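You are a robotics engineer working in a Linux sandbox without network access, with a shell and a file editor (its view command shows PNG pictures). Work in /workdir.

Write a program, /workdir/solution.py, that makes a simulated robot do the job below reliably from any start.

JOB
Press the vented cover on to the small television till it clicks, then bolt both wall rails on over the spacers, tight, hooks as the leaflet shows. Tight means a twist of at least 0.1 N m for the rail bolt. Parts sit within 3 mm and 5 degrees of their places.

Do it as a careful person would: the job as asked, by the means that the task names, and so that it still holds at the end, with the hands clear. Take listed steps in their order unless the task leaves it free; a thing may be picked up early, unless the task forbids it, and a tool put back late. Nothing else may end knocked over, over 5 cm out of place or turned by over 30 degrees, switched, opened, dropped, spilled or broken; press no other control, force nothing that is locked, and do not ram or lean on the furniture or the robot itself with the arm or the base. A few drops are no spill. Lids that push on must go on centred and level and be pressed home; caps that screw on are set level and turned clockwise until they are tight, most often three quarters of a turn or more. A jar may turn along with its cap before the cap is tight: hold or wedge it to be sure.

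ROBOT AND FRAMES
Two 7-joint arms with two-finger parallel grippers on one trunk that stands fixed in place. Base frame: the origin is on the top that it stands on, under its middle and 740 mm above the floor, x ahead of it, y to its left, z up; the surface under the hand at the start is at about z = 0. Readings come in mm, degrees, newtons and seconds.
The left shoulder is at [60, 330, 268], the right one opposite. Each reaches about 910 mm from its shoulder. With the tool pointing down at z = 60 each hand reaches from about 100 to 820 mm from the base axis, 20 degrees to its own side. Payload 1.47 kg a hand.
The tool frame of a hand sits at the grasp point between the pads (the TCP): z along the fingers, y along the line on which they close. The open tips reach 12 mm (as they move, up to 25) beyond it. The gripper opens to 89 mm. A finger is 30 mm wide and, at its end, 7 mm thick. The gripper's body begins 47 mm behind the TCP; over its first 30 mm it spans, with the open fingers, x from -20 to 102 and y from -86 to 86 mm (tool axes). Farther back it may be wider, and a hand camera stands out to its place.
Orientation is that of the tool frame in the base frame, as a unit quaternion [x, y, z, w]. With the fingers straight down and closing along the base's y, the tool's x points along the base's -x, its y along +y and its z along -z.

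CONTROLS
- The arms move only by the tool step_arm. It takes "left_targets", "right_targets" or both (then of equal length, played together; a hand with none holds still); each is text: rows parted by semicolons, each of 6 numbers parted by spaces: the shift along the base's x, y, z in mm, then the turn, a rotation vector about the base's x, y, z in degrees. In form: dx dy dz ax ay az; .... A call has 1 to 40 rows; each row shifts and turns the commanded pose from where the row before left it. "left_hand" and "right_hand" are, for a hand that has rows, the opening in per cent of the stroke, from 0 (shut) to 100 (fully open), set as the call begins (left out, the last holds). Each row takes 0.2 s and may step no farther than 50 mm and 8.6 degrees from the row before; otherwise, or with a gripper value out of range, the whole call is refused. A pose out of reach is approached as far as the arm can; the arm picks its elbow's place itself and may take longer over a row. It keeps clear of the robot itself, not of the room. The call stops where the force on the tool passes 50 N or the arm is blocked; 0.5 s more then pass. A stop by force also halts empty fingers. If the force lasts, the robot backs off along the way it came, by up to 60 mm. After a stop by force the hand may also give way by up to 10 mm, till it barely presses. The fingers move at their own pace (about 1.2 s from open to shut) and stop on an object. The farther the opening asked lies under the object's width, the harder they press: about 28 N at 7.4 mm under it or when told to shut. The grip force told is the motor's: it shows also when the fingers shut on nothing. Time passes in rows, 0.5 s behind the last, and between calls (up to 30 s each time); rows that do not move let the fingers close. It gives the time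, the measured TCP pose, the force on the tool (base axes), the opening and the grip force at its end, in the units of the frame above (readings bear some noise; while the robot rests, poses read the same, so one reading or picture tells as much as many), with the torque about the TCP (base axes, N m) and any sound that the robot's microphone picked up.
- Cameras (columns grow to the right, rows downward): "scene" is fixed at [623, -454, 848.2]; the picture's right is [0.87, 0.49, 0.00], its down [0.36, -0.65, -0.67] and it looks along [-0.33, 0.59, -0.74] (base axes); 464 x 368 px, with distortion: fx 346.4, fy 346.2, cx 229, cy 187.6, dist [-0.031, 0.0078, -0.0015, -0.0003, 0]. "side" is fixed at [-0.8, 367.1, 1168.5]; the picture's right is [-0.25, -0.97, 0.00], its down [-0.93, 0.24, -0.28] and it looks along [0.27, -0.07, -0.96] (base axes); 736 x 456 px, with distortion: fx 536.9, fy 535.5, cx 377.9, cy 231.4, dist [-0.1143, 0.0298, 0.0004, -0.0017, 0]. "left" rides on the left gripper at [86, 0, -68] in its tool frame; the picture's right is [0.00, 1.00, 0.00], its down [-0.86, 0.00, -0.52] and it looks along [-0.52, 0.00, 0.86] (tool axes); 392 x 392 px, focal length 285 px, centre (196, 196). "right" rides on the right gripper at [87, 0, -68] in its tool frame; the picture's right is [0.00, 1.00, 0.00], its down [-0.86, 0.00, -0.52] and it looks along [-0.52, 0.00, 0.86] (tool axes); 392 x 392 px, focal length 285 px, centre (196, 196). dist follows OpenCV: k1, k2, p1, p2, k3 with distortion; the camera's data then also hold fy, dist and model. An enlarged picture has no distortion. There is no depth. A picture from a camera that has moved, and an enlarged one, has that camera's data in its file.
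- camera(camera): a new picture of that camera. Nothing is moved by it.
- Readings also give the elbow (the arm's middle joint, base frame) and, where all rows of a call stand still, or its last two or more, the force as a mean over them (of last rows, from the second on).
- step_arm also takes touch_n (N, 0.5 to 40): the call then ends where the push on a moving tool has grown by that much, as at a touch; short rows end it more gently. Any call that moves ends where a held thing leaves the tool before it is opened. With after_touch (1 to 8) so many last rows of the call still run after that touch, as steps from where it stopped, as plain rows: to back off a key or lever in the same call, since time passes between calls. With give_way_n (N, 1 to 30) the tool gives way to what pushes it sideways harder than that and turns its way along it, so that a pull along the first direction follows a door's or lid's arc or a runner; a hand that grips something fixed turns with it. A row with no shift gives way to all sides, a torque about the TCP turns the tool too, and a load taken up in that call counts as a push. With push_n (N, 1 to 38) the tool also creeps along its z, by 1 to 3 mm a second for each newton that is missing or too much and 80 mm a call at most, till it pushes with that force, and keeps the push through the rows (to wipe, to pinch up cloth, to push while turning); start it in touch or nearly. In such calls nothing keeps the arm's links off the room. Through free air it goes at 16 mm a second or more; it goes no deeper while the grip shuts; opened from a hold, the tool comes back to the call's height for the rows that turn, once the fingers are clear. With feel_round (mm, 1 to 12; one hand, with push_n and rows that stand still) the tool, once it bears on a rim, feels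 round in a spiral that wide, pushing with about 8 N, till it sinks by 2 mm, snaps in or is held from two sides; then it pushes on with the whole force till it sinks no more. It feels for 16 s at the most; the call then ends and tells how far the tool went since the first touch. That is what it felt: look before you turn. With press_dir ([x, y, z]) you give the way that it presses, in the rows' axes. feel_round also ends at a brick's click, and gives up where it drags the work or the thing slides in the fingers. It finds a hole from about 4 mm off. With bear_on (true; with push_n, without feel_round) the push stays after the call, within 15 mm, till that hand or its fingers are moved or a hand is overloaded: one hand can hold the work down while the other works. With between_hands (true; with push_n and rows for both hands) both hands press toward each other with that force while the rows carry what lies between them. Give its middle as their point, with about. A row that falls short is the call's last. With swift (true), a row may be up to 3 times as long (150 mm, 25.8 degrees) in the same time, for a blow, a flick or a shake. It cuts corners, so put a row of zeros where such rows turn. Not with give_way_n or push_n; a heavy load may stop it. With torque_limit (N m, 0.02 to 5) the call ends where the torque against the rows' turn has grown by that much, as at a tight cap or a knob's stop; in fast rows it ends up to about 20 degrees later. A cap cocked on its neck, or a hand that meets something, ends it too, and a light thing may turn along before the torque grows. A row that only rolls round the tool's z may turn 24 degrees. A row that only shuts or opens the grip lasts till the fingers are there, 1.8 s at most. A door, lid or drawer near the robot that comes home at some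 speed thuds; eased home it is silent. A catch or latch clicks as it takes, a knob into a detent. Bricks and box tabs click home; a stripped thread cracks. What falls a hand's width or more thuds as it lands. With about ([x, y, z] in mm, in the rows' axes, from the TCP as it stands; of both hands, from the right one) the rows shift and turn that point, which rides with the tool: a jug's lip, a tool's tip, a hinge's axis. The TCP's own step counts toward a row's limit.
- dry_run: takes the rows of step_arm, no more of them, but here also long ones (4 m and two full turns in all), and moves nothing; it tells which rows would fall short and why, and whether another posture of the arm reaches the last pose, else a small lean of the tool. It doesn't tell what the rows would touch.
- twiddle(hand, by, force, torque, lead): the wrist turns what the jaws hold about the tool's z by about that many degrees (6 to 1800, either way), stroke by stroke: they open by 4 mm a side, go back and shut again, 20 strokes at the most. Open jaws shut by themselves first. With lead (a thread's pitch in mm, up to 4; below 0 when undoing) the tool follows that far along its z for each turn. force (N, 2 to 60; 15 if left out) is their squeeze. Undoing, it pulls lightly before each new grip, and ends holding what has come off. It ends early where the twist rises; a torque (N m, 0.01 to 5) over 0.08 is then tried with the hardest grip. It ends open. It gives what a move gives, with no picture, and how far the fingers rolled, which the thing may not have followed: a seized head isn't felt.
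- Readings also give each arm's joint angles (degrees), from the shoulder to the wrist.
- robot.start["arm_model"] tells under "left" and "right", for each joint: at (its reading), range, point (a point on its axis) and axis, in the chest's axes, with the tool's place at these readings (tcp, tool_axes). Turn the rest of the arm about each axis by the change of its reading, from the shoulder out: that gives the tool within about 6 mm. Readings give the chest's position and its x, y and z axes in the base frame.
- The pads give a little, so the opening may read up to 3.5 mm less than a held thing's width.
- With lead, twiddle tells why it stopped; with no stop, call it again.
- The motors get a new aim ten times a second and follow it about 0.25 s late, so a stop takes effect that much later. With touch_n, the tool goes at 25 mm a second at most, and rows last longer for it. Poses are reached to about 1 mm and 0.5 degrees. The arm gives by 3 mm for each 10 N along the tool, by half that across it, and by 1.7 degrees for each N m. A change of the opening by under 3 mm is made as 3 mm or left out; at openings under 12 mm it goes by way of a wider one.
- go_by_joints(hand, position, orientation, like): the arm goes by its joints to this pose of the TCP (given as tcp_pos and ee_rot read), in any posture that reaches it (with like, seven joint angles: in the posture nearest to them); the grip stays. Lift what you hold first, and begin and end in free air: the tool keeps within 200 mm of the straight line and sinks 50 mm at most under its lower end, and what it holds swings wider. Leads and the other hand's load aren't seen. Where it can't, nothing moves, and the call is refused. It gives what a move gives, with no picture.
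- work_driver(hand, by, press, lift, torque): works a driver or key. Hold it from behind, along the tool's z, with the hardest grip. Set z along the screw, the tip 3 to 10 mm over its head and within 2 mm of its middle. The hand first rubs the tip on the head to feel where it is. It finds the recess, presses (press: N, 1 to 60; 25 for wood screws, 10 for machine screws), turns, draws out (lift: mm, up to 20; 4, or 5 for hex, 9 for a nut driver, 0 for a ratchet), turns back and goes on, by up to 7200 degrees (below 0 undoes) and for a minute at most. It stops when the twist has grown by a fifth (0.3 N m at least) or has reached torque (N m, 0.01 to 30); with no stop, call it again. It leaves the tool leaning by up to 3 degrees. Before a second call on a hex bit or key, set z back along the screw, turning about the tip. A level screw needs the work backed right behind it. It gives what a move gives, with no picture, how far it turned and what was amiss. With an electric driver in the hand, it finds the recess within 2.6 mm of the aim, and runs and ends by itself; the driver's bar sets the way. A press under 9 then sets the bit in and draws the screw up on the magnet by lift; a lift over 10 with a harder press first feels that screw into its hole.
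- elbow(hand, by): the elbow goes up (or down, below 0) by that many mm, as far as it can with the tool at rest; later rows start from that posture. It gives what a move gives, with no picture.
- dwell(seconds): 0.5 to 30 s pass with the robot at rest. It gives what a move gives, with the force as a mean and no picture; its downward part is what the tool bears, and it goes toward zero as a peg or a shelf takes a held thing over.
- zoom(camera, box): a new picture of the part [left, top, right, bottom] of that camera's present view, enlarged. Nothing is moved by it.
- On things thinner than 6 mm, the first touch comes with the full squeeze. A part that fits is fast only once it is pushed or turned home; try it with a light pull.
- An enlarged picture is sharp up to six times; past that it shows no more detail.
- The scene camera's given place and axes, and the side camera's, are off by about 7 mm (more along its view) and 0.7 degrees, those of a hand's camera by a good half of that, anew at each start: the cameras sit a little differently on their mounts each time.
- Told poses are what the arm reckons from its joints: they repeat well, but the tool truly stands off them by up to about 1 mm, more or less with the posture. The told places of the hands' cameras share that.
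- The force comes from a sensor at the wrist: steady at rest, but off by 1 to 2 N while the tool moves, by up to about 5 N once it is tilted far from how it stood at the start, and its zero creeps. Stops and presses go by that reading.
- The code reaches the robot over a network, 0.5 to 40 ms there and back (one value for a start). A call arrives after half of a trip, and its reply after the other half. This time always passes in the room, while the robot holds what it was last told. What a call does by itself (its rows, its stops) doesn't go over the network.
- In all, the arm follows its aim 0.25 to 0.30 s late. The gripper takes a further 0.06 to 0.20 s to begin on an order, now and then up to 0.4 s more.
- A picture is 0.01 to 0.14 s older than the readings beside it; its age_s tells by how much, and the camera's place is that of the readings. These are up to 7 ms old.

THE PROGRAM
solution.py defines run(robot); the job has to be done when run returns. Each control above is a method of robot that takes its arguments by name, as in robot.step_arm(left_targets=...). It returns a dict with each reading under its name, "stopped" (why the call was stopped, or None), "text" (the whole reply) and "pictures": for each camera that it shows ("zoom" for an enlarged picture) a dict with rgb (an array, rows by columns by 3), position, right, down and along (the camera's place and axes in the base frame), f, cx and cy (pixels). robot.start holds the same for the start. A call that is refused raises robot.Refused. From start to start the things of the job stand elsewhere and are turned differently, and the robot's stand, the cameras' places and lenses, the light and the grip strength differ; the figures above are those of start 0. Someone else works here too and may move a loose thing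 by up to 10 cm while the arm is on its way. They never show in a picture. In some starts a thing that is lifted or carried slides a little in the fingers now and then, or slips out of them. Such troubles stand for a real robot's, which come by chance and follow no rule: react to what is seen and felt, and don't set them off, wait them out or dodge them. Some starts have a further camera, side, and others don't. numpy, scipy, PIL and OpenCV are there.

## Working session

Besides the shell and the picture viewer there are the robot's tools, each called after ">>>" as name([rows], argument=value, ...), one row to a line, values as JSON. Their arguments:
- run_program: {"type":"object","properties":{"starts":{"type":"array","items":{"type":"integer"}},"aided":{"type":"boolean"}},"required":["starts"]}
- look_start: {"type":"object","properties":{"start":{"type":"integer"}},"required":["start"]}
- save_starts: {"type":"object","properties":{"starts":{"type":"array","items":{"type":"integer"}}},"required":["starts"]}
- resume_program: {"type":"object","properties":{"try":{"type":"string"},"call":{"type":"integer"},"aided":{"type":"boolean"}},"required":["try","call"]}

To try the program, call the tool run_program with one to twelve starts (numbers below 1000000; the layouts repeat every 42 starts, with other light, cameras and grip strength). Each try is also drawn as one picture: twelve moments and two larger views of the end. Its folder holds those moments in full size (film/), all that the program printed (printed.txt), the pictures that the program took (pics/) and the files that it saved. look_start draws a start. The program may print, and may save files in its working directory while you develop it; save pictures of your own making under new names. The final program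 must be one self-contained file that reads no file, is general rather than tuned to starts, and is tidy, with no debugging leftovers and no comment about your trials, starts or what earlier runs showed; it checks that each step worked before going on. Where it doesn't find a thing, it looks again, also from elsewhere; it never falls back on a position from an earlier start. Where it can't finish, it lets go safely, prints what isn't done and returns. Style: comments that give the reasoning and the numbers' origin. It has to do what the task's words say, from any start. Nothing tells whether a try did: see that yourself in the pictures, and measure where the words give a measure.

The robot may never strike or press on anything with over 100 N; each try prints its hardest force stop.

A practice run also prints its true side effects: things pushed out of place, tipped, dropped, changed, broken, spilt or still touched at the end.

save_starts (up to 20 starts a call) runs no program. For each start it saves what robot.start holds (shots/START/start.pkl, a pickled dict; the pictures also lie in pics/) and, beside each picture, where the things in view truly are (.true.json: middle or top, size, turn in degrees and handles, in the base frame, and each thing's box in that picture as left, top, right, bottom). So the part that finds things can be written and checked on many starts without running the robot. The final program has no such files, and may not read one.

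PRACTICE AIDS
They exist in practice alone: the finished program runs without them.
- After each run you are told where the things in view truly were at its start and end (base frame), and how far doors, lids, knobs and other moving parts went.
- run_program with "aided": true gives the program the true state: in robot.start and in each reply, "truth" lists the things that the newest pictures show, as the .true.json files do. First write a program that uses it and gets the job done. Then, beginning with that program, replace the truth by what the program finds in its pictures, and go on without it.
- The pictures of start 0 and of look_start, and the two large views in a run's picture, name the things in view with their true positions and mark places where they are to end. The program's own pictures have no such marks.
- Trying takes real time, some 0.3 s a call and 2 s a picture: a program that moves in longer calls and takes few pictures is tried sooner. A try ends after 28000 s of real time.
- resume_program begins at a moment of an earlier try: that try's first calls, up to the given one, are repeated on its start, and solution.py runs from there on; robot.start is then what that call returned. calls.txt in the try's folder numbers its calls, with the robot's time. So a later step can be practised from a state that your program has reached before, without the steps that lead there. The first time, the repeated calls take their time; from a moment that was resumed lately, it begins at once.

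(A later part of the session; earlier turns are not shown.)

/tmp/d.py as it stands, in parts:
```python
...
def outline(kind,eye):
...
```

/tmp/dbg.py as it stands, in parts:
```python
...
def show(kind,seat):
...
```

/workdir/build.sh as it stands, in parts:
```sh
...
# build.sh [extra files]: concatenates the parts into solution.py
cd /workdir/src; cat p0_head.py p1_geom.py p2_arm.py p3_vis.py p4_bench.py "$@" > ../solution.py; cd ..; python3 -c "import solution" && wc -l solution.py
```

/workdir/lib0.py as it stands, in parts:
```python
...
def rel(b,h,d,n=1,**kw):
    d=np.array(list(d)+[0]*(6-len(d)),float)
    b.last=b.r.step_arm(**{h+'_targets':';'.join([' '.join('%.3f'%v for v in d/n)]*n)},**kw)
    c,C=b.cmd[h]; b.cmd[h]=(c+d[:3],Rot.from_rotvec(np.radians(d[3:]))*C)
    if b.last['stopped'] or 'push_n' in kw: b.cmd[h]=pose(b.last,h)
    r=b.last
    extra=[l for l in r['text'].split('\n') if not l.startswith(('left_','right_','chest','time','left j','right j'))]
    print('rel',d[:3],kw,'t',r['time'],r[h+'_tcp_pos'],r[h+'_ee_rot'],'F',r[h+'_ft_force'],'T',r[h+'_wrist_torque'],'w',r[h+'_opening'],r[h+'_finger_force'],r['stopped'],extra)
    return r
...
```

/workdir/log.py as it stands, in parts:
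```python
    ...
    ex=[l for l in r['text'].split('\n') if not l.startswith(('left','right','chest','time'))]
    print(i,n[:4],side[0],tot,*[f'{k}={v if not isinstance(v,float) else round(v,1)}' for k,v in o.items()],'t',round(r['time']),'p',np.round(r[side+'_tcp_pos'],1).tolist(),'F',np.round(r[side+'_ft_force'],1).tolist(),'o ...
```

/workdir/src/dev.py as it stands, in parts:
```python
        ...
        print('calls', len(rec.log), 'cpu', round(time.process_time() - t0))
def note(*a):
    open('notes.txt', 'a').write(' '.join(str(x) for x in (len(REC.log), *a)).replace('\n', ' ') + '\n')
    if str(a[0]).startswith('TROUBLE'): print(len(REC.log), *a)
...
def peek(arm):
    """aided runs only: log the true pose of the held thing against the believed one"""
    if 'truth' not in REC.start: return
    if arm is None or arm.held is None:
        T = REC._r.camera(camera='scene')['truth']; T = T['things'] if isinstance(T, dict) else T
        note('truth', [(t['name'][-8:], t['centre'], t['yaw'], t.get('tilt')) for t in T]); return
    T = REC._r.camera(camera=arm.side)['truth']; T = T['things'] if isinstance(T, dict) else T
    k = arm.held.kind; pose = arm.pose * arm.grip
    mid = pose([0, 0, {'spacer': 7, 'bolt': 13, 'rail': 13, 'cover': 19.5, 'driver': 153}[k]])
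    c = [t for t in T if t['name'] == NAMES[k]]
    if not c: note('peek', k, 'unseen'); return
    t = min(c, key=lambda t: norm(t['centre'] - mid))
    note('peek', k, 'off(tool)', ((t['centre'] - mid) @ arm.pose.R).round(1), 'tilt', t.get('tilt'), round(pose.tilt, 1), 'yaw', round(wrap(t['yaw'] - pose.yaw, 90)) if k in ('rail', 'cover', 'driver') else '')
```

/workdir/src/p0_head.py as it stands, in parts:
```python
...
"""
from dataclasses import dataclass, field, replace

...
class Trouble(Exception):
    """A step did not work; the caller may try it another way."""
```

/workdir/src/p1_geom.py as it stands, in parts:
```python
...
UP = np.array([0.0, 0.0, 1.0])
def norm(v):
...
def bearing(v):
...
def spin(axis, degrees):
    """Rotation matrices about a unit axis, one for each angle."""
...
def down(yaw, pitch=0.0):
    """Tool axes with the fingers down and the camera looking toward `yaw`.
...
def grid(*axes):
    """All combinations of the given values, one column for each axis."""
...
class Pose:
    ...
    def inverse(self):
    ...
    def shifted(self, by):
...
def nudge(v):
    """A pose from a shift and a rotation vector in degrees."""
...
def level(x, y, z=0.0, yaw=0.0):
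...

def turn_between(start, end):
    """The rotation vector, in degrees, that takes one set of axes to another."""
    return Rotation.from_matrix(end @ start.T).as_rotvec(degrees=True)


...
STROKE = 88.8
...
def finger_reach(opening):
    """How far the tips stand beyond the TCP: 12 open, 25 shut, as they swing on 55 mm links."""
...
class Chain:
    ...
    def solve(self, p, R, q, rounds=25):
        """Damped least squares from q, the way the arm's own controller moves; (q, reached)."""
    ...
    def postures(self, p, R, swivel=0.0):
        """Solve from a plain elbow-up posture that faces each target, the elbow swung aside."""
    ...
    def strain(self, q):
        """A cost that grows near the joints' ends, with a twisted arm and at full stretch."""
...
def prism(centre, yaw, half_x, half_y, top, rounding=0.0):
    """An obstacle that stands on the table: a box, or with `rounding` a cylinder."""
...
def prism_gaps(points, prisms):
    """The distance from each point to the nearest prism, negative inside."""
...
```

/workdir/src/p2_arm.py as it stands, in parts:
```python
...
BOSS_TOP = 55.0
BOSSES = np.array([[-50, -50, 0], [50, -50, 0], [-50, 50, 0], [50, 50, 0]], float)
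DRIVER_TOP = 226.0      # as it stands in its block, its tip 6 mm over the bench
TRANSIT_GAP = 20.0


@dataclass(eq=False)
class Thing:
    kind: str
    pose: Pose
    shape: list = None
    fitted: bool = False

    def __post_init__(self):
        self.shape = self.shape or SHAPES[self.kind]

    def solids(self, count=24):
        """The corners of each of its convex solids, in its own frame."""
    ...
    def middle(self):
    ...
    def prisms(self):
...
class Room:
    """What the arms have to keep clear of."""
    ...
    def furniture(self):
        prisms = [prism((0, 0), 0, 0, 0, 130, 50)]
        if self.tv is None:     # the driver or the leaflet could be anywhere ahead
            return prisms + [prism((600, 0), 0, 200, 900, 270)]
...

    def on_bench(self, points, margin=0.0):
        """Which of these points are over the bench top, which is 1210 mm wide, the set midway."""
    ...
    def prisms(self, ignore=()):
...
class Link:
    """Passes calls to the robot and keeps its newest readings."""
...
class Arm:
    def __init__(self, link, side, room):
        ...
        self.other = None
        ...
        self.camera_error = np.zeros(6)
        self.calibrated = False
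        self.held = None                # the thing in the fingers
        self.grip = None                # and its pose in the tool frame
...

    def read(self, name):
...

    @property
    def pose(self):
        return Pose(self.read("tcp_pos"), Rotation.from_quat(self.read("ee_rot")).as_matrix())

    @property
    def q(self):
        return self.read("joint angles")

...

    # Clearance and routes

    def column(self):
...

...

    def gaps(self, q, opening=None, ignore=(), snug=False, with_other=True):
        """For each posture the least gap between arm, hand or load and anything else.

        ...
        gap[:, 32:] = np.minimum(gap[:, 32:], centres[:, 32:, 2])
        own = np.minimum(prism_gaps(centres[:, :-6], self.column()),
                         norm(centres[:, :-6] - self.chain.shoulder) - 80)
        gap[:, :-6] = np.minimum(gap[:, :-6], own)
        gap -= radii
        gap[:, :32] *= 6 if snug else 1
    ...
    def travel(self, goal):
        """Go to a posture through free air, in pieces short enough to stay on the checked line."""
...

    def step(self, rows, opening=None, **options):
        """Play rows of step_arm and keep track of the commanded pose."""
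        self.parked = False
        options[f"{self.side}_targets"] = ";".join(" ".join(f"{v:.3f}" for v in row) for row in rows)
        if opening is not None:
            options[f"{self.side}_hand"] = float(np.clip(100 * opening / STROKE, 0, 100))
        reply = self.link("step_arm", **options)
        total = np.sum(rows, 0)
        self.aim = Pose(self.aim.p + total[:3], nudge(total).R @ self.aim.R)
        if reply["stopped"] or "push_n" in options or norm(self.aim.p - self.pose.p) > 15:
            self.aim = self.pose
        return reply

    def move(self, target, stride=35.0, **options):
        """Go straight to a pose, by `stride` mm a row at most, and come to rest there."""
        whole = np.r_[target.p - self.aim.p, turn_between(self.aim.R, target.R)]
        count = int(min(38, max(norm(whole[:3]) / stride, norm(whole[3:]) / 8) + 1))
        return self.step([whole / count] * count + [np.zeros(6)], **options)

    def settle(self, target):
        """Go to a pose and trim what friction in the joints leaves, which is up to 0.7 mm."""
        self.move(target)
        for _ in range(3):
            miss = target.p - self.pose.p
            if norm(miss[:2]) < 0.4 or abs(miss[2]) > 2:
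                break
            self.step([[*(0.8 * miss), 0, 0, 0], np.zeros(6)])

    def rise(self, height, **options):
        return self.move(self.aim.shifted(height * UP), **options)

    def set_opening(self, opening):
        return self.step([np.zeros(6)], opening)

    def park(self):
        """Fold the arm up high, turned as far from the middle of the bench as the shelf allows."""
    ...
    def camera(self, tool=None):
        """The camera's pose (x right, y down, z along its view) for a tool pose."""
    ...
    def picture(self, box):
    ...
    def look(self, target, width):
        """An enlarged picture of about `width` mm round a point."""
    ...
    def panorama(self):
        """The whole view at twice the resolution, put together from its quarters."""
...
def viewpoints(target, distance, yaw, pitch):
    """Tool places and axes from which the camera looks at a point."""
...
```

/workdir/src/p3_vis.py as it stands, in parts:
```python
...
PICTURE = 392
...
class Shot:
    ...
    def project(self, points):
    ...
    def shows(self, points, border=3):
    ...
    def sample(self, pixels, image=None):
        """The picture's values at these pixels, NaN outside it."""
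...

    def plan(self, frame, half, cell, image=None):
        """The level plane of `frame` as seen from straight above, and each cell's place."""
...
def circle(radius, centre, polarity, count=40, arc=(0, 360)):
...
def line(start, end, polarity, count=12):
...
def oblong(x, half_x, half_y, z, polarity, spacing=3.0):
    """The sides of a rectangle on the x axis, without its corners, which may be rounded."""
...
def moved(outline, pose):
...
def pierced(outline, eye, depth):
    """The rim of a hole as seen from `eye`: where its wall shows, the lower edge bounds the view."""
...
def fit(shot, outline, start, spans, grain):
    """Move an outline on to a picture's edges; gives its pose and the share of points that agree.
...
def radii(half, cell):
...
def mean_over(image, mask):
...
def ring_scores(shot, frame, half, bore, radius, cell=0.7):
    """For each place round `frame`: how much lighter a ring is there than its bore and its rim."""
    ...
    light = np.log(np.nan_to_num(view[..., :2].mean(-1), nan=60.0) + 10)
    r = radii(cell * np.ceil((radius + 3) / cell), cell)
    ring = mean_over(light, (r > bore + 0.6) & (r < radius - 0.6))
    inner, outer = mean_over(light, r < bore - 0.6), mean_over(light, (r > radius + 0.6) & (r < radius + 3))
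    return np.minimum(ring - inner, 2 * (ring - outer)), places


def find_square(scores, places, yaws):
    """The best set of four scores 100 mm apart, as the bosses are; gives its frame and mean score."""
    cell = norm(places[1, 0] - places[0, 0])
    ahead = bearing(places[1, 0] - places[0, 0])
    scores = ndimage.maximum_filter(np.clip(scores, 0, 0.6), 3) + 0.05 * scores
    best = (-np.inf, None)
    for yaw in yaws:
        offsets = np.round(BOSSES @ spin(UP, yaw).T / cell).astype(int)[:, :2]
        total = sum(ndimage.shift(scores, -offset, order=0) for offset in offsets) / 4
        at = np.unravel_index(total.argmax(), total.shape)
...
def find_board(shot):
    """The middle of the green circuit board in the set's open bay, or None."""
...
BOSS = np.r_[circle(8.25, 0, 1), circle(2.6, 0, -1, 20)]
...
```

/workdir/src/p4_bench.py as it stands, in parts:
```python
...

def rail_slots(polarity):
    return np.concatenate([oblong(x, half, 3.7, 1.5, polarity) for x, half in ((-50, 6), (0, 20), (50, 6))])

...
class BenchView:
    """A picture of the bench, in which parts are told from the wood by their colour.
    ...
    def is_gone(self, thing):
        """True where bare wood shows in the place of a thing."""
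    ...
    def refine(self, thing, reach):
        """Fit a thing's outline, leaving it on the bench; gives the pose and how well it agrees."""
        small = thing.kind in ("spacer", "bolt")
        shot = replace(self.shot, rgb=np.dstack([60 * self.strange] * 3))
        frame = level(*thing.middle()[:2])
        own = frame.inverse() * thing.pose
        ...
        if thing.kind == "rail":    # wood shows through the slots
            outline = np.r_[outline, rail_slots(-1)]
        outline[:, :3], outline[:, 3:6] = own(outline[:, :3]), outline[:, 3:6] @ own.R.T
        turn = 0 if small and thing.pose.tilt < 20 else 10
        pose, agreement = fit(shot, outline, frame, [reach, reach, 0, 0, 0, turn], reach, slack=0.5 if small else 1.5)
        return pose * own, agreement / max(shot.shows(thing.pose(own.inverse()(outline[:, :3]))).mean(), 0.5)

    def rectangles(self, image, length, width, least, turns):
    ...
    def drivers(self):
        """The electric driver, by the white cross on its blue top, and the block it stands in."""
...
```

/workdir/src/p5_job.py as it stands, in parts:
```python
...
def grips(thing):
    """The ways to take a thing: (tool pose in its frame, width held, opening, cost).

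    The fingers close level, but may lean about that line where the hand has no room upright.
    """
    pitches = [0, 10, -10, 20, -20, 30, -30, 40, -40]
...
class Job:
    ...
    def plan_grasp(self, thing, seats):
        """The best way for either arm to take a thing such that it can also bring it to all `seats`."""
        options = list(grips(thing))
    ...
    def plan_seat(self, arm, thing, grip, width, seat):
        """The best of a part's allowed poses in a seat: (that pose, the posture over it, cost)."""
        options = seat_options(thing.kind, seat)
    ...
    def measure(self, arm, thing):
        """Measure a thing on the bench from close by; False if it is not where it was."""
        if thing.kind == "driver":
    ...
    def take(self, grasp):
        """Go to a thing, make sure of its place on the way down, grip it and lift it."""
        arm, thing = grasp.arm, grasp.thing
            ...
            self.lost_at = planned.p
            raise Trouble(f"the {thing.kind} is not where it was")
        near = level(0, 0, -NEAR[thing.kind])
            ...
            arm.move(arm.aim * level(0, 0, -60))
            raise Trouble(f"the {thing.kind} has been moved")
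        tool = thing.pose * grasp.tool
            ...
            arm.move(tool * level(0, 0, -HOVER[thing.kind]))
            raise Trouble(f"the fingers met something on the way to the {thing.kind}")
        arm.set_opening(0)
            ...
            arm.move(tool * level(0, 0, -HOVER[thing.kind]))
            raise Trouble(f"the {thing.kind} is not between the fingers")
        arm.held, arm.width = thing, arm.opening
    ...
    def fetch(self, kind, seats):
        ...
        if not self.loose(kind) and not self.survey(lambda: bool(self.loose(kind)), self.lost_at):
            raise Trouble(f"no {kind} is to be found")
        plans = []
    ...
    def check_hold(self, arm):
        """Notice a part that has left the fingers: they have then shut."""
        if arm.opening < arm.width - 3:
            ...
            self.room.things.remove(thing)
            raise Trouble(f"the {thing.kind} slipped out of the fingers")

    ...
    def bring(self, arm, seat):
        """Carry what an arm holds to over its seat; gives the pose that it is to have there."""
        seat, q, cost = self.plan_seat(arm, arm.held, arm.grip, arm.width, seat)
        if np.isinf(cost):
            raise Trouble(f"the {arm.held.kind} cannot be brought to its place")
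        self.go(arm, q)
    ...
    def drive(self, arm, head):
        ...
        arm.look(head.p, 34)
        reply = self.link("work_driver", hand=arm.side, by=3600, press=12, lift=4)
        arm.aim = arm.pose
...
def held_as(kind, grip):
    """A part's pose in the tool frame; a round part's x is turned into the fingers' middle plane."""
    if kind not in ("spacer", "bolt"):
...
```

```bash
cd /workdir && cp -r src src_old1 && python3 - <<'E'
import re
def sub(f,a,b):
    s=open(f).read(); assert s.count(a)==1,(f,a,s.count(a)); open(f,'w').write(s.replace(a,b))
f='src/p2_arm.py'
sub(f,'''    fitted: bool = False

    def __post_init__''','''    fitted: bool = False
    failed: list = field(default_factory=list)      # (arm, tool axes) of grasps that did not work

    def __post_init__''')
sub(f,'''        prisms = [prism((0, 0), 0, 0, 0, 130, 50)]
''','''        prisms = [prism((0, 0), 0, 0, 0, 50, 57), prism((0, 0), 0, 0, 0, 130, 40)]     # the clamp
''')
sub(f,'''        own = np.minimum(prism_gaps(centres[:, :-6], self.column()),
                         norm(centres[:, :-6] - self.chain.shoulder) - 80)
        gap[:, :-6]''','''        own = np.minimum(prism_gaps(centres[:, :-6], self.column()),
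                         norm(centres[:, :-6] - self.chain.shoulder) - 85)
        own[:, 32:] -= 14       # the robot keeps its camera some 20 mm off its own body
        gap[:, :-6]''')
sub(f,'''    def step(self, rows, opening=None, **options):
        """Play rows of step_arm and keep track of the commanded pose."""
        self.parked = False
        options[f"{self.side}_targets"] = ";".join(" ".join(f"{v:.3f}" for v in row) for row in rows)
        if opening is not None:
            options[f"{self.side}_hand"] = float(np.clip(100 * opening / STROKE, 0, 100))
        reply = self.link("step_arm", **options)
        total = np.sum(rows, 0)
        self.aim = Pose(self.aim.p + total[:3], nudge(total).R @ self.aim.R)
        if reply["stopped"] or "push_n" in options or norm(self.aim.p - self.pose.p) > 15:
            self.aim = self.pose
        return reply

    def move(self, target, stride=35.0, **options):
        """Go straight to a pose, by `stride` mm a row at most, and come to rest there."""
        whole = np.r_[target.p - self.aim.p, turn_between(self.aim.R, target.R)]
        count = int(min(38, max(norm(whole[:3]) / stride, norm(whole[3:]) / 8) + 1))
        return self.step([whole / count] * count + [np.zeros(6)], **options)

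    def settle(self, target):
        """Go to a pose and trim what friction in the joints leaves, which is up to 0.7 mm."""
        self.move(target)
        for _ in range(3):
            miss = target.p - self.pose.p
            if norm(miss[:2]) < 0.4 or abs(miss[2]) > 2:
                break
            self.step([[*(0.8 * miss), 0, 0, 0], np.zeros(6)])

    def rise(self, height, **options):
        return self.move(self.aim.shifted(height * UP), **options)

    def set_opening(self, opening):
        return self.step([np.zeros(6)], opening)
''','''    def targets(self, rows):
        return {f"{self.side}_targets": ";".join(" ".join(f"{v:.3f}" for v in row) for row in rows)}

    def step(self, rows, opening=None, **options):
        """Play rows of step_arm and keep track of the commanded pose."""
        self.parked = False
        if opening is not None:
            options[f"{self.side}_hand"] = float(np.clip(100 * opening / STROKE, 0, 100))
        reply = self.link("step_arm", **self.targets(rows), **options)
        total = np.sum(rows, 0)
        self.aim = Pose(self.aim.p + total[:3], nudge(total).R @ self.aim.R)
        if reply["stopped"] or "push_n" in options or "out of reach" in reply["text"]:
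            self.aim = self.pose
        return reply

    def rows_to(self, target, stride):
        whole = np.r_[target.p - self.aim.p, turn_between(self.aim.R, target.R)]
        count = int(min(38, max(norm(whole[:3]) / stride, norm(whole[3:]) / 8) + 1))
        return [whole / count] * count

    def can_move(self, target):
        return "would fall short" not in self.link("dry_run", **self.targets(self.rows_to(target, 15)))["text"]

    def move(self, target, stride=35.0, **options):
        """Go straight to a pose, by `stride` mm a row at most, and come to rest there."""
        return self.step(self.rows_to(target, stride) + [STILL], **options)

    def settle(self, target, within=0.4):
        """Go to a pose and trim what friction in the joints leaves, which is up to 0.7 mm."""
        self.move(target)
        for gain in (0.8, 0.6, 0.4, 0.4):
            miss = target.p - self.pose.p
            if norm(miss[:2]) < within and abs(miss[2]) < 1.5:
                return
            self.move(self.aim.shifted(gain * miss))
        if norm(target.p - self.pose.p) > 2:
            raise Trouble(f"the {self.side} hand does not get to its place")

    def rise(self, height, **options):
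        return self.move(self.aim.shifted(height * UP), **options)

    def press(self, force, **options):
        return self.step([STILL] * 4, push_n=force, press_dir=[0, 0, -1], **options)

    def set_opening(self, opening):
        return self.step([STILL], opening)
''')
sub(f,'''TRANSIT_GAP = 20.0
''','''TRANSIT_GAP = 20.0
STILL = np.zeros(6)
''')
sub(f,'''        self.calibrated = False
''','')
sub(f,'''    # Clearance and routes
''','''    @property
    def load(self):
        """Where the held thing is."""
        return self.pose * self.grip

    # Clearance and routes
''')
f='src/p4_bench.py'
sub(f,'''        shot = replace(self.shot, rgb=np.dstack([60 * self.strange] * 3))
''','''        shot = self.shot.showing(100 + 60 * self.strange)
''')
sub(f,'''        outline[:, :3], outline[:, 3:6] = own(outline[:, :3]), outline[:, 3:6] @ own.R.T
        turn = 0 if small and thing.pose.tilt < 20 else 10
        pose, agreement = fit(shot, outline, frame, [reach, reach, 0, 0, 0, turn], reach, slack=0.5 if small else 1.5)
        return pose * own, agreement / max(shot.shows(thing.pose(own.inverse()(outline[:, :3]))).mean(), 0.5)
''','''        turn = 0 if small and thing.pose.tilt < 20 else 12 if small else 5
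        pose, agreement = fit(shot, moved(outline, own), frame, [reach, reach, 0, 0, 0, turn], 1.2 if small else 3)
        return pose * own, agreement
''')
f='src/p3_vis.py'
sub(f,'''    def plan(self, frame''','''    def showing(self, image):
        """The same view with a one-channel image in place of its colours."""
        return replace(self, rgb=np.dstack([image] * 3).astype(np.float32))

    def plan(self, frame''')
E
python3 - <<'E'
import pickle
d=pickle.load(open('/workdir/runs/019_start23/dry.pkl','rb'))
print(type(d),len(d)); 
n=0
for x in d:
    s=str(x)
    if 'fall short' in s and n<2: print(s[-500:]); n+=1
print(str(d[0])[-300:])
E
grep -h -o "[^']*out of reach[^']*" runs/016_*/notes.txt | head -3; python3 - <<'E'
import sys; sys.path.insert(0,'/workdir')
from rec import load
import glob
for d in sorted(glob.glob('/workdir/runs/016_*')):
    st,log=load(d)
    for i,(n,kw,r) in enumerate(log,1):
        if not isinstance(r,str) and 'reach' in r['text']: print(d[-3:],i,[l for l in r['text'].split('\n') if 'reach' in l]); break
E
```

```text
<class 'tuple'> 2
hort by 5.0 mm and 0.0 degrees; no clear posture reaches the last pose from here; it does with the tool turned by [1.0, -14.0, -5.0] degrees about the base axes)"}), ('left', [200.0, np.float64(140.0), 130], np.float64(-135.0), 0, 26, 42, array([ 51.7, -43.2,   1.9, 169.5,   1.8,  53.5,  97. ]), {'text': 'every row is in reach'}), ('left', [200.0, np.float64(140.0), 130], np.float64(-135.0), 0, 26, 110, array([ 51.7, -43.2,   1.9, 169.5,   1.8,  53.5,  97. ]), {'text': 'every row is in reach'})]
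0], [0.0824, 0.0861, 0.9929], [-0.7771, 0.6293, 0.0099], [0.6105, 0.7576, -0.231], [-0.7786, 0.6276, 0.0006], [0.0, 0.0008, -1.0]], 'slides': [False, False, False, False, False, False, False], 'tcp': [385.5, 68.1, 34.3], 'tool_axes': [[-1.0, 0.001, 0.0], [0.001, 1.0, 0.0009], [0.0, 0.0008, -1.0]]}}}
107 184 ["left hand out of reach, approached as far as the arm can: row 1 (row 1: the arm would meet the robot's body; short by 15.0 mm and 0.0 degrees)"]
```

```bash
cd /workdir && grep -n -E "cover|press|felt|touch" runs/016_start100/notes.txt | grep -v survey | cut -c1-260 | head -24; python3 log.py runs/016_start100 66 84; grep -h -E "press .*feel|felt" runs/016_*/notes.txt | cut -c1-260 | head
```

```text
5:61 measure cover 1.0 [ 0.  -0.4  0. ]
6:63 measure cover 0.88 [0.2 0.3 0. ]
7:67 grip cover left 35.9 [ 0.1 -0.2  0.2] 10
8:68 peek cover off(tool) [ 0.3 -0.  -0.4] tilt 0 0.1 yaw 0
9:70 peek cover off(tool) [ 0.5 -0.   0.2] tilt 0 0.1 yaw 0
10:73 peek cover off(tool) [ 1.  -0.   0.2] tilt 0 0.2 yaw 0
11:75 peek cover off(tool) [ 0.2 -0.   0.2] tilt 0 0.2 yaw 0
12:78 cover touch 0.7987815589155431
13:79 press 10 {} [355.3 109.6  88.5] []
14:80 press 32 {} [355.2 109.8  87.3] ['heard: snap']
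15:80 cover -0.4731360366211703 True
23:103 spacer touch 0.1
32:128 spacer touch 0.0
41:151 spacer touch 0.1
50:178 spacer touch 0.3
60:200 rail touch 0.2
71:222 rail touch -0.1
81:253 bolt touch 14.8
82:254 press 4 {'feel_round': 3} [298.5  58.6 100.3] ['the right tool went since the first touch: [-1.8, 0.0, -14.7]', 'stopped in row 4 (right hand): it sank and bears again, or is held from two sides; the commanded pose is now the measured one']
91:281 bolt touch 16.8
92:282 press 4 {'feel_round': 3} [402.7  58.7  98.7] ['the right tool went since the first touch: [2.1, -2.3, -16.8]', 'stopped in row 4 (right hand): it sank and bears again, or is held from two sides; the commanded pose is now the measured one']
101:307 bolt touch 10.6
110:333 bolt touch 10.6
66 step l [1.3, -6.8, -39.4] touch_n=7 t 86 p [216.1, 488.5, 51.3] F [0.1, 0.0, 0.2] o 54.0
67 step l [0.0, 0.0, 0.0] left_hand=0.0 t 88 p [216.1, 488.6, 51.3] F [-0.3, -0.2, 0.9] o 35.9
69 step l [-5.0, 25.6, 147.7] t 89 p [211.0, 513.8, 198.9] F [-0.2, -0.2, -1.1] o 35.9
71 go_b l  t 92 p [360.4, 369.6, 182.8] F [0.0, 0.1, -1.0] o 35.9
72 go_b l  t 94 p [354.4, 109.9, 142.8] F [0.1, 0.2, -1.1] o 35.9
74 step l [0.0, 0.0, -43.0] t 96 p [354.7, 109.9, 100.0] F [0.2, 0.2, -0.9] o 35.9
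78 step l [0.0, 0.0, -14.0] touch_n=6 t 98 p [355.2, 109.7, 88.6] F [0.0, 0.3, 0.7] o 35.9 stopped in row 9 (left hand): the force on the tool changed by as much as was asked; the commanded pose now li
79 step l [0.0, 0.0, 0.0] push_n=10 t 100 p [355.3, 109.6, 88.5] F [-3.1, 2.1, 8.1] o 35.9
80 step l [0.0, 0.0, 0.0] push_n=32 t 101 p [355.2, 109.8, 87.3] F [-12.6, 8.5, 31.1] o 35.9 heard: snap
81 step l [0.0, 0.0, 0.0] left_hand=56.2 t 103 p [355.2, 109.9, 87.2] F [-0.1, -0.2, 0.0] o 50.4
82 step l [0.0, 0.0, 50.0] t 104 p [354.9, 109.8, 125.3] F [0.1, -0.2, 0.1] o 50.4
84 go_b l  t 109 p [476.8, 344.2, 136.1] F [0.1, -0.2, 0.0] o 50.4
254 press 4 {'feel_round': 3} [298.5  58.6 100.3] ['the right tool went since the first touch: [-1.8, 0.0, -14.7]', 'stopped in row 4 (right hand): it sank and bears again, or is held from two sides; the commanded pose is now the measured one']
282 press 4 {'feel_round': 3} [402.7  58.7  98.7] ['the right tool went since the first touch: [2.1, -2.3, -16.8]', 'stopped in row 4 (right hand): it sank and bears again, or is held from two sides; the commanded pose is now the measured one']
281 press 4 {'feel_round': 3} [ 400.3 -140.1   99.3] ['the right tool went since the first touch: [-0.7, 1.4, -15.5]', 'head pan, tilt: [-10.3, 60.8]', 'stopped in row 4 (right hand): it sank and bears again, or is held from two sides; the commanded pose is no
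176 press 6 {'feel_round': 3} [298.5 258.9  85.5] ['the left tool went since the first touch: [-2.0, 0.0, 0.0]', 'stopped in row 4 (left hand): it sank and bears again, or is held from two sides; the commanded pose is now the measured one']
176 spacer felt 0.0
163 press 6 {'feel_round': 3} [300.5 258.6  86.6] ['the left tool went since the first touch: [-2.7, -0.9, -5.0]', 'stopped in row 4 (left hand): it sank and bears again, or is held from two sides; the commanded pose is now the measured one']
163 spacer felt -0.1
```

```bash
cd /workdir && git init -q 2>/dev/null; rm -f src/p5_job.py && cat > src/p5_scout.py <<'E'
# -------------------------------------------------------------------------------- looking round

NEEDED = {"cover": 1, "spacer": 4, "rail": 2, "bolt": 4, "driver": 1}
# What shows from above at a boss as the work goes on is always a light ring round a dark middle:
# (height, inner radius, outer radius). Of a spacer under a rail only a strip shows in the slot.
MARKS = {"boss": (BOSS_TOP, 2.6, 8.25), "spacer": (69.0, 3.2, 8.0), "rail": (69.0, 3.2, 5.4),
         "bolt": (80.0, 2.7, 4.6), "tight": (75.0, 2.7, 4.6)}


class Scout:
    """Finds the set and the parts, and keeps the picture of the room up to date."""

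    def __init__(self, robot):
        self.link, self.room = Link(robot), Room()
        self.arms = [Arm(self.link, side, self.room) for side in ("right", "left")]
        self.arms[0].other, self.arms[1].other = self.arms[::-1]
        self.stages = ["boss"] * 4      # how far the work is at each boss
        self.lost_at = None             # where a part was last missed

    def go(self, arm, q):
        arm.other.park()
        arm.travel(q)

    def view(self, arms, target, distance, turns=range(0, 360, 30), pitches=(20, 0)):
        """Point a camera at a place; `turns` count from the line from the arm's base to it."""
        options = []
        for arm in arms:
            turn, pitch = grid(turns, pitches)
            q, costs = arm.postures(*viewpoints(target, distance, bearing(target - arm.base) + turn, pitch))
            costs += abs(pitch - pitches[0]) / 20 + abs(q - arm.q).max(1) / 200 + 2 * arm.parked
            options += [(cost, arm, posture) for cost, posture in zip(costs, q) if np.isfinite(cost)]
        for _, arm, q in sorted(options, key=lambda option: option[0])[:3]:
            with suppress(Trouble):
                self.go(arm, q)
                return arm
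        raise Trouble("no camera can be brought there")

    def find_tv(self):
        """Find the set by its circuit board and bosses, from high over the bench."""
        arm = self.arms[0]
        for y in (0, -150, 120, -60):
            with suppress(Trouble):
                self.view([arm], np.array([350.0, y, 0]), 640, (150, 180, 210), (31, 20))
            board = find_board(arm.picture([0, 0, PICTURE, PICTURE]))
            if board is not None:
                frame = level(*board[:2], BOSS_TOP)
                scores, places = ring_scores(arm.look(frame.p, 230), frame, 110, *MARKS["boss"][1:])
                # The set lies as in the leaflet's view from above, its foot toward the robot.
                square, score = find_square([scores] * 4, places, range(-30, 31))
                if score > 0.4:
                    self.room.tv = square * level(0, 0, -BOSS_TOP)
                    arm.other.parked = False
                    return
        raise Trouble("the television was not found")

    def calibrate(self, arm):
        """Look at the bosses from all round: the camera's true mounting makes the views agree."""
        top, shots = self.room.tv([0, 0, BOSS_TOP]), []
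        for turn, pitch, distance, aside in [
                (330, 25, 250, 60), (280, 0, 190, 0), (240, 20, 280, -80), (180, -12, 200, 0),
                (180, 10, 260, 80), (130, 25, 200, 0), (90, -5, 260, -70), (30, 15, 200, 0)]:
            target = top + spin(UP, bearing(top - arm.base) + turn) @ [0, aside, 0]
            with suppress(Trouble):
                self.view([arm], target, distance, [turn], (pitch, pitch / 2, 0))
                shots.append(arm.look(top, 190))
        for rough in (True, False):
            sightings = []
            for shot in shots:
                square = self.room.tv * level(0, 0, BOSS_TOP)
                if rough:
                    scores, places = ring_scores(shot, square, 85, *MARKS["boss"][1:])
                    square, _ = find_square([scores] * 4, places, range(-3, 4))
                for i, boss in enumerate(BOSSES):
                    reach = 3.5 if rough else 1.5
                    pose, agreement = fit(shot, BOSS, square * Pose(boss), [reach, reach, 0, 0, 0, 0], 1.0)
                    if agreement > 0.6:
                        sightings.append((shot, i, shot.project(pose.p)))
            if len(sightings) < 14:
                raise Trouble(f"the {arm.side} camera does not see the bosses")
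            arm.camera_error, self.room.tv, spread = calibrate(sightings, self.room.tv)
        note("cal", arm.side, len(sightings), round(spread, 2), "err", arm.camera_error.round(3).tolist(), "tv", np.r_[self.room.tv.p, self.room.tv.yaw].round(2).tolist())
        if spread > 1.0:    # the arm's own errors leave up to 0.4 mm
            raise Trouble(f"the {arm.side} camera's views do not agree")

    def mark(self, boss, stage=None):
        """Where the mark at a boss ought to be."""
        return self.room.tv(BOSSES[boss] + MARKS[stage or self.stages[boss]][0] * UP)

    def find_mark(self, arm, boss, stage=None, reach=4.0):
        """Where it is, as this arm's camera sees it from here; None if it is not within reach."""
        place = self.mark(boss, stage)
        found = find_ring(arm.look(place, 26 + 2 * reach), place, *MARKS[stage or self.stages[boss]][1:], reach)
        note("mark", boss, stage or self.stages[boss], None if found is None else (found - place)[:2].round(1))
        return found

    def find_tv_again(self):
        """Measure the set anew after it has been shifted; what is fitted to it has gone along."""
        old = self.room.tv
        for distance, half in ((300, 90), (480, 180)):
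            arm = self.view([a for a in self.arms if not a.held], old([0, 0, 70]), distance, pitches=(31, 20))
            shot = arm.panorama()
            maps = [ring_scores(shot, old * level(0, 0, height), half, inner, outer)
                    for height, inner, outer in map(MARKS.get, self.stages)]
            square, score = find_square([scores for scores, _ in maps], maps[0][1], np.arange(-20, 20, 0.5))
            self.room.tv = level(*square.p[:2], 0, square.yaw)
            seen = [(boss, place) for boss in range(4) if (place := self.find_mark(arm, boss)) is not None]
            note("again", round(score, 2), len(seen), (self.room.tv.p - old.p).round(1), round(self.room.tv.yaw - old.yaw, 1))
            if len(seen) >= 3:
                self.room.tv = match(BOSSES[[boss for boss, _ in seen]], np.array([place for _, place in seen]))
                for thing in self.room.things:
                    if thing.fitted:
                        thing.pose = self.room.tv * old.inverse() * thing.pose
                return
            self.room.tv = old
        raise Trouble("the television was not found again")

    def loose(self, kind):
        held = [arm.held for arm in self.arms]
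        return [t for t in self.room.things if t.kind == kind and not t.fitted and t not in held]

    def scan(self, shot):
        """Bring the list of things up to date with a picture of the bench."""
        view, things = BenchView(shot, self.room), self.room.things
        fixed = [arm.held for arm in self.arms] + [t for t in things if t.fitted]
        things[:] = [t for t in things if t in fixed or not view.is_gone(t)]
        for new in view.things():
            near = 12 if new.kind in ("spacer", "bolt") else 25
            same = [t for t in things if t not in fixed and t.kind != "tool block"
                    and (t.kind == "driver") == (new.kind == "driver")
                    and norm((t.middle() - new.middle())[:2]) < (near if t.kind == new.kind else 12)]
            if new.kind == "other":
                known = [p for t in things for p in t.prisms()]
                if not known or prism_gaps(new.pose.p, known) > 8:
                    things.append(new)
            elif same:
                same[0].kind, same[0].pose, same[0].shape = new.kind, new.pose, new.shape
            else:
                if new.kind in ("driver", "cover", "bolt block"):      # there is but one
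                    gone = (new.kind, "tool block") if new.kind == "driver" else (new.kind,)
                    things[:] = [t for t in things if t.kind not in gone or t in fixed]
                things.append(new)
                if new.kind == "driver":
                    things.append(Thing("tool block", new.pose * level(0, 0, -6)))
        return view

    def survey(self, enough, near=None):
        """Look over the bench, each time at what is least seen, until `enough()`."""
        tv = self.room.tv
        cells = tv(np.column_stack(grid(range(-360, 360, 24), range(-600, 601, 24), [0.0])))
        standing = self.room.furniture() + self.arms[0].column() + self.arms[1].column()
        cells = cells[self.room.on_bench(cells) & (prism_gaps(cells + UP, standing) > 0)]
        weights = np.ones(len(cells)) if near is None else 0.03 + np.exp(-norm((cells - near)[:, :2]) / 90)
        lookouts = []
        for arm in self.arms:
            x, y, turn, height, pitch = grid(range(160, 560, 120), range(-420, 421, 140),
                                             (90, 180, 270), (400, 540), (31, 12))
            targets = np.c_[x, tv.p[1] + y, 0 * x]
            p, R = viewpoints(targets, height, bearing(targets - arm.base) + turn, pitch)
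            q, costs = arm.postures(p, R, [0])
            for i in np.flatnonzero(costs < 3):
                u, v, depth = arm.camera(Pose(p[i], R[i])).inverse()(cells).T
                u, v = abs(u / depth), v / depth    # the view spans 0.69; the fingers hide its lower corners
                lookouts.append((arm, q[i], costs[i], (u < 0.6) & (abs(v) < 0.6) & ((v < 0.15) | (u < 0.3))))
        for _ in range(14):
            if enough():
                return True
            gains = [weights[seen].sum() / (1 + 0.1 * cost + 0.5 * arm.parked + abs(q - arm.q).max() / 1000)
                     for arm, q, cost, seen in lookouts]
            arm, q, _, seen = lookouts.pop(int(np.argmax(gains)))
            with suppress(Trouble):
                self.go(arm, q)
                if arm.opening < 80:
                    arm.set_opening(STROKE)
                view = self.scan(arm.panorama())
                bare = view.shot.sample(view.shot.project(cells[None]), view.strange)[0] < 0.5
                weights[seen] *= np.where(bare[seen], 0.15, 0.5)
                note("survey", arm.side, arm.pose.p.round(), {k: len(self.loose(k)) for k in (*NEEDED, "bolt block", "other")})
        return enough()


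E
cat > src/p6_handle.py <<'E'
# -------------------------------------------------------------------------------- taking things

# How far back along the fingers the hand first looks at a part, and where it measures it again.
HOVER = {"cover": 150.0, "spacer": 90.0, "rail": 140.0, "bolt": 80.0, "driver": 110.0}
NEAR = {"cover": 40.0, "spacer": 30.0, "rail": 40.0, "bolt": 30.0, "driver": 80.0}
# How far over its place a part arrives: clear of all that can be on the set by then.
OVER_SEAT = {"cover": 55.0, "spacer": 50.0, "rail": 45.0, "bolt": 55.0, "driver": 30.0}


@dataclass
class Grasp:
    arm: Arm
    thing: Thing
    tool: Pose          # in the thing's frame
    width: float
    opening: float
    q: np.ndarray = None


def grips(thing):
    """The ways to take a thing: (tool pose in its frame, width held, opening, cost).

    The fingers close level, but may lean about that line where the hand has no room upright.
    """
    pitches = [0] if thing.kind == "driver" else [0, 10, -10, 20, -20, 30, -30, 40, -40]
    # Turns of the hand, places along x, width, opening, and the height of the fingers' lowest
    # corner: as low as lets them stay clear of the cover or the rail once the part is in its place.
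    ways = {
        "cover": [((0, 180), (0,), 36, 54, 25.0), ((90, 270), (5,), 70, 84, 25.0)],
        "spacer": [(range(0, 360, 15), (0,), 16, 28, 6.0)],
        "rail": [((0, 180), (0, -25, 25, -50), 34, 42, 2.0)],
        "bolt": [(range(0, 360, 15), (0,), 11, 24, 18.5)],
        # The red end of the direction bar, at +y, would hide the bit from the camera.
        "driver": [((0, 90, 180), (0,), 42, 64, 157.0)],
    }[thing.kind]
    for rank, (yaws, places, width, opening, low) in enumerate(ways):
        for yaw, x, pitch in zip(*grid(yaws, places, pitches)):
            R = down(yaw, pitch)
            # A leaning pad is a V that points down, so hold a small part close to its corner.
            inset = max(4, 15 - abs(pitch) / 2) if width < 20 else 15
            on_pad = [-np.sign(pitch) * (15 - inset), 0, finger_reach(width)]
            height = low + inset * abs(np.sin(np.radians(pitch)))
            cost = rank + abs(x) / 25 + abs(pitch) / 8 + (pitch < 0) * abs(pitch) / 25
            yield Pose([x, 0, height] - R @ on_pad, R), width, opening, cost


def held_as(kind, grip):
    """A part's pose in the tool frame; a round part's x is turned into the fingers' middle plane."""
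    if kind not in ("spacer", "bolt"):
        return grip
    return grip * level(0, 0, 0, bearing(grip.R[1, :2] @ [[0, -1], [1, 0]]))


def seat_options(kind, seat):
    """The poses that will do for a part. Fingers that hold a bolt have to lie along the rail."""
    turns = {"spacer": range(0, 360, 30), "bolt": (0, 180), "driver": range(0, 360, 30)}.get(kind, (0,))
    return [seat * level(0, 0, 0, yaw) for yaw in turns]


def stack(poses):
    return np.array([pose.p for pose in poses]), np.array([pose.R for pose in poses])


def held_outline(kind, eye):
    """The edges of a part between the fingers that show from `eye`, in the part's frame."""
    toward = bearing(eye)
    near, far = (toward - 60, toward + 60), (toward + 120, toward + 240)
    if kind == "spacer":
        return np.r_[circle(8, 14 * UP, 0, 14, near), circle(8, 14 * UP, 0, 18, far),
                     circle(3.2, 14 * UP, 0, 20), circle(8, 0, 0, 18, near)]
    if kind == "bolt":
        return np.r_[circle(5.5, 22 * UP, 0, 12, near), circle(4.4, 26 * UP, 0, 24),
                     circle(2.9, 0.5 * UP, 0, 20, (toward - 80, toward + 80))]
    if kind == "cover":
        holes = np.concatenate([circle(8.5, boss + 23 * UP, 0, 24) for boss in BOSSES])
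        return np.r_[pierced(holes, eye, 2), oblong(0, 80, 85, 23, 0, 5)]
    if kind == "rail":
        return np.r_[pierced(rail_slots(0, 2), eye, 2), oblong(90, 10, 15, 26, 1)]
    # The lower edge of the driver's blue body; the bit itself mirrors whatever is round it.
    return moved(line([21, -13, 114.5], [21, 13, 114.5], 1, 16), level(0, 0, 0, 90 * round(toward / 90)))


class Handler(Scout):
    """Takes parts from the bench, carries them and puts them down."""

    def plan_grasp(self, thing, seats):
        """The best way for either arm to take a thing such that it can also bring it to all `seats`."""
        options = list(grips(thing))
        p, R = stack([thing.pose * option[0] for option in options])
        openings = np.array([option[2] for option in options])
        best = (np.inf, None)
        for arm in self.arms:
            if norm(thing.pose.p - arm.base) > 850:
                continue
            costs = np.array([option[3] for option in options]) + 0.7 * arm.parked
            for tried, axes in thing.failed:    # within some 25 degrees of a grasp that failed
                costs += 3 * (tried is arm) * ((R * axes).sum((1, 2)) > 2.8)
            hovers = np.zeros((len(options), 7))
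            for opening in np.unique(openings):
                some = openings == opening
                hovers[some], cost = self.plan_approach(arm, thing, p[some], R[some], opening)
                costs[some] += cost
            onward = {}
            for i in np.argsort(costs):
                if costs[i] >= best[0]:
                    break
                tool, width, opening, _ = options[i]
                grip = held_as(thing.kind, tool.inverse())
                key = tuple(np.r_[grip.p, grip.R[0]].round(1))
                if key not in onward:
                    onward[key] = max(self.plan_seat(arm, thing, grip, width, seat)[2] for seat in seats)
                if costs[i] + onward[key] < best[0]:
                    best = (costs[i] + onward[key], Grasp(arm, thing, tool, width, opening, hovers[i]))
        return best[1]

    def plan_approach(self, arm, thing, p, R, opening):
        """For each tool pose at a thing: the posture to start from, and the cost of the way in."""
        around = dict(opening=opening, ignore=[thing], snug=True)
        q, costs = arm.postures(p, R, **around)
        for back in np.array([0.3, 0.6, 1.0]) * HOVER[thing.kind]:
            live = np.flatnonzero(np.isfinite(costs))
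            if len(live):
                q[live], reached = arm.chain.solve(p[live] - back * R[live, :, 2], R[live], q[live])
                costs[live[~reached | (arm.gaps(q[live], with_other=False, **around) < 6)]] = np.inf
        return q, costs + arm.chain.strain(q) / 2

    def plan_seat(self, arm, thing, grip, width, seat, clearance=0.0):
        """The best of a part's allowed poses in a seat: (that pose, the posture over it, cost)."""
        options = seat_options(thing.kind, seat)
        extra = np.zeros(len(options))
        if thing.kind == "driver":      # at full stretch the bit may lean a little toward the arm
            axis = np.cross(UP, arm.base - seat.p * [1, 1, 0])
            leans = [0, 1.5, 3]
            extra = np.repeat(leans, len(options))
            options = [Pose(o.p, spin(axis / norm(axis), lean) @ o.R) for lean in leans for o in options]
        p, R = stack([option * grip.inverse() for option in options])
        q, costs = arm.postures(p + clearance * UP, R, opening=width, ignore=[thing], snug=True)
        q, reached = arm.chain.solve(p + OVER_SEAT[thing.kind] * UP, R, q)
        costs = np.where(reached, costs + extra + arm.chain.strain(q) / 2 + abs(q - arm.q)[:, 6] / 400, np.inf)
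        return options[costs.argmin()], q[costs.argmin()], costs.min()

    def measure(self, arm, thing):
        """Measure a thing on the bench from close by; False if it is not where it was."""
        if thing.kind == "driver":
            found = list(BenchView(arm.look(thing.pose([0, 0, 220]), 90), self.room).drivers())
            pose, agreement = (found[0].pose, 1) if found else (None, 0)
        else:
            small = thing.kind in ("spacer", "bolt")
            view = BenchView(arm.look(thing.middle(), 60 if small else 260), self.room)
            pose, agreement = view.refine(thing, 4 if small else 6)
        note("measure", thing.kind, round(agreement, 2), None if pose is None else (pose.p - thing.pose.p).round(1))
        if agreement < 0.5 or norm(pose.p - thing.pose.p) > 6:
            return False
        thing.pose = pose
        return True

    def take(self, grasp):
        """Go to a thing, make sure of its place on the way down, grip it and lift it."""
        arm, thing, planned = grasp.arm, grasp.thing, grasp.thing.pose
        thing.failed.append((arm, planned.R @ grasp.tool.R))
        self.go(arm, grasp.q)
        hover, self.lost_at = arm.aim, planned.p
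        if thing.kind != "driver":
            self.scan(arm.picture([0, 0, PICTURE, PICTURE]))
        if thing not in self.room.things or norm(thing.pose.p - planned.p) > 8 or not self.measure(arm, thing):
            if thing in self.room.things and thing.pose is planned:
                self.room.things.remove(thing)
            raise Trouble(f"the {thing.kind} is not where it was")
        tool, near = thing.pose * grasp.tool, level(0, 0, -NEAR[thing.kind])
        if np.isinf(self.plan_approach(arm, thing, *stack([tool]), grasp.opening)[1][0]) or not arm.can_move(tool):
            raise Trouble(f"the hand has no room at the {thing.kind}")
        try:
            arm.move(tool * near, opening=grasp.opening)
            if not self.measure(arm, thing):
                raise Trouble(f"the {thing.kind} has been moved")
            tool = thing.pose * grasp.tool
            arm.settle(tool * near)
            self.close_on(arm, thing, Pose(tool.p + arm.aim.p - (tool * near).p, tool.R), grasp.width, grasp.opening)
        except Trouble:
            arm.move(arm.aim * level(0, 0, -NEAR[thing.kind]))
            arm.move(hover)
            if thing.kind != "driver":
                self.scan(arm.picture([0, 0, PICTURE, PICTURE]))
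            raise
        thing.failed.pop()
        note("grip", thing.kind, arm.side, arm.opening, (tool.p - arm.pose.p).round(1), round(180 - tool.tilt))
        arm.grip = held_as(thing.kind, Pose(arm.pose.p, tool.R).inverse() * thing.pose)
        self.measure_grip(arm, lifted=False)
        arm.move(arm.aim * level(0, 0, -HOVER[thing.kind]))
        self.measure_grip(arm)

    def close_on(self, arm, thing, tool, width, opening):
        """Feel the way to a tool pose and grip the thing that should be there."""
        if arm.move(tool, touch_n=7)["stopped"]:
            raise Trouble(f"the fingers met something on the way to the {thing.kind}")
        arm.set_opening(0)
        if not -4 < arm.opening - width < 2:      # the pads give by up to 3.5 mm
            arm.set_opening(opening)
            raise Trouble(f"the {thing.kind} is not between the fingers")
        arm.held, arm.width, thing.fitted = thing, arm.opening, False

    def fetch(self, kind, seats):
        """Have a part of this kind in a hand that can bring it to all `seats`; gives that arm."""
        for arm in self.arms:
            if arm.held:
                return arm
        if not self.loose(kind) and not self.survey(lambda: bool(self.loose(kind)), self.lost_at):
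            raise Trouble(f"no {kind} is to be found")
        for thing in sorted(self.loose(kind), key=lambda t: (t.pose.tilt > 20, len(t.failed))):
            grasp = self.plan_grasp(thing, seats) if thing.pose.tilt < 20 else None
            if grasp:
                self.take(grasp)
                return grasp.arm
        raise Trouble(f"no hand can take a {kind}")

    def check_hold(self, arm):
        """Notice a part that has left the fingers: they have then shut."""
        if arm.held and arm.opening < arm.width - 3:
            thing, arm.held, self.lost_at = arm.held, None, arm.pose.p
            self.room.things.remove(thing)
            raise Trouble(f"the {thing.kind} slipped out of the fingers")

    def measure_grip(self, arm, lifted=True):
        """Look how a part sits in the fingers.

        Till it is lifted its height is known, and the picture tells how far along the pads it is.
        From then on it can slide down and tip, but hardly sideways.
        """
        self.check_hold(arm)
        kind, load = arm.held.kind, arm.load
        height, width, grain = {"spacer": (5, 44, 0.5), "bolt": (11, 50, 0.5), "driver": (100, 60, 0.7)}.get(kind, (15, 400, 1.3))
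        shot = arm.look(load(height * UP), width)
        if kind == "driver":
            shot = shot.showing(150 + 80 * np.log((shot.rgb[..., 2] + 8) / (shot.rgb[..., 0] + 8)).clip(0, 1))
        # A frame in the middle of the pads with the part's z and the line on which they close.
        across, upward = np.array([0.0, 1, 0]), arm.grip.R[:, 2]
        pad = Pose([0, 0, 18], np.c_[np.cross(across, upward), across, upward])
        outline = moved(held_outline(kind, load.inverse()(shot.camera.p)), pad.inverse() * arm.grip)
        spans = [0.7, 0.5, 10, 0, 8, 0] if lifted else [2.5, 0.5, 0, 0, 0, 0]
        if kind == "driver":            # one edge tells one thing
            spans = [0, 0, 14, 0, 0, 0] if lifted else [3, 0, 0, 0, 0, 0]
        pose, agreement = fit(shot, outline, shot.tool * pad, spans, grain)
        change = (shot.tool * pad).inverse() * pose
        note("in hand", kind, int(lifted), change.p.round(1), round(turn_between(np.eye(3), change.R)[1], 1), round(agreement, 2))
        # Less than three grains is no slide, but the error of this measurement.
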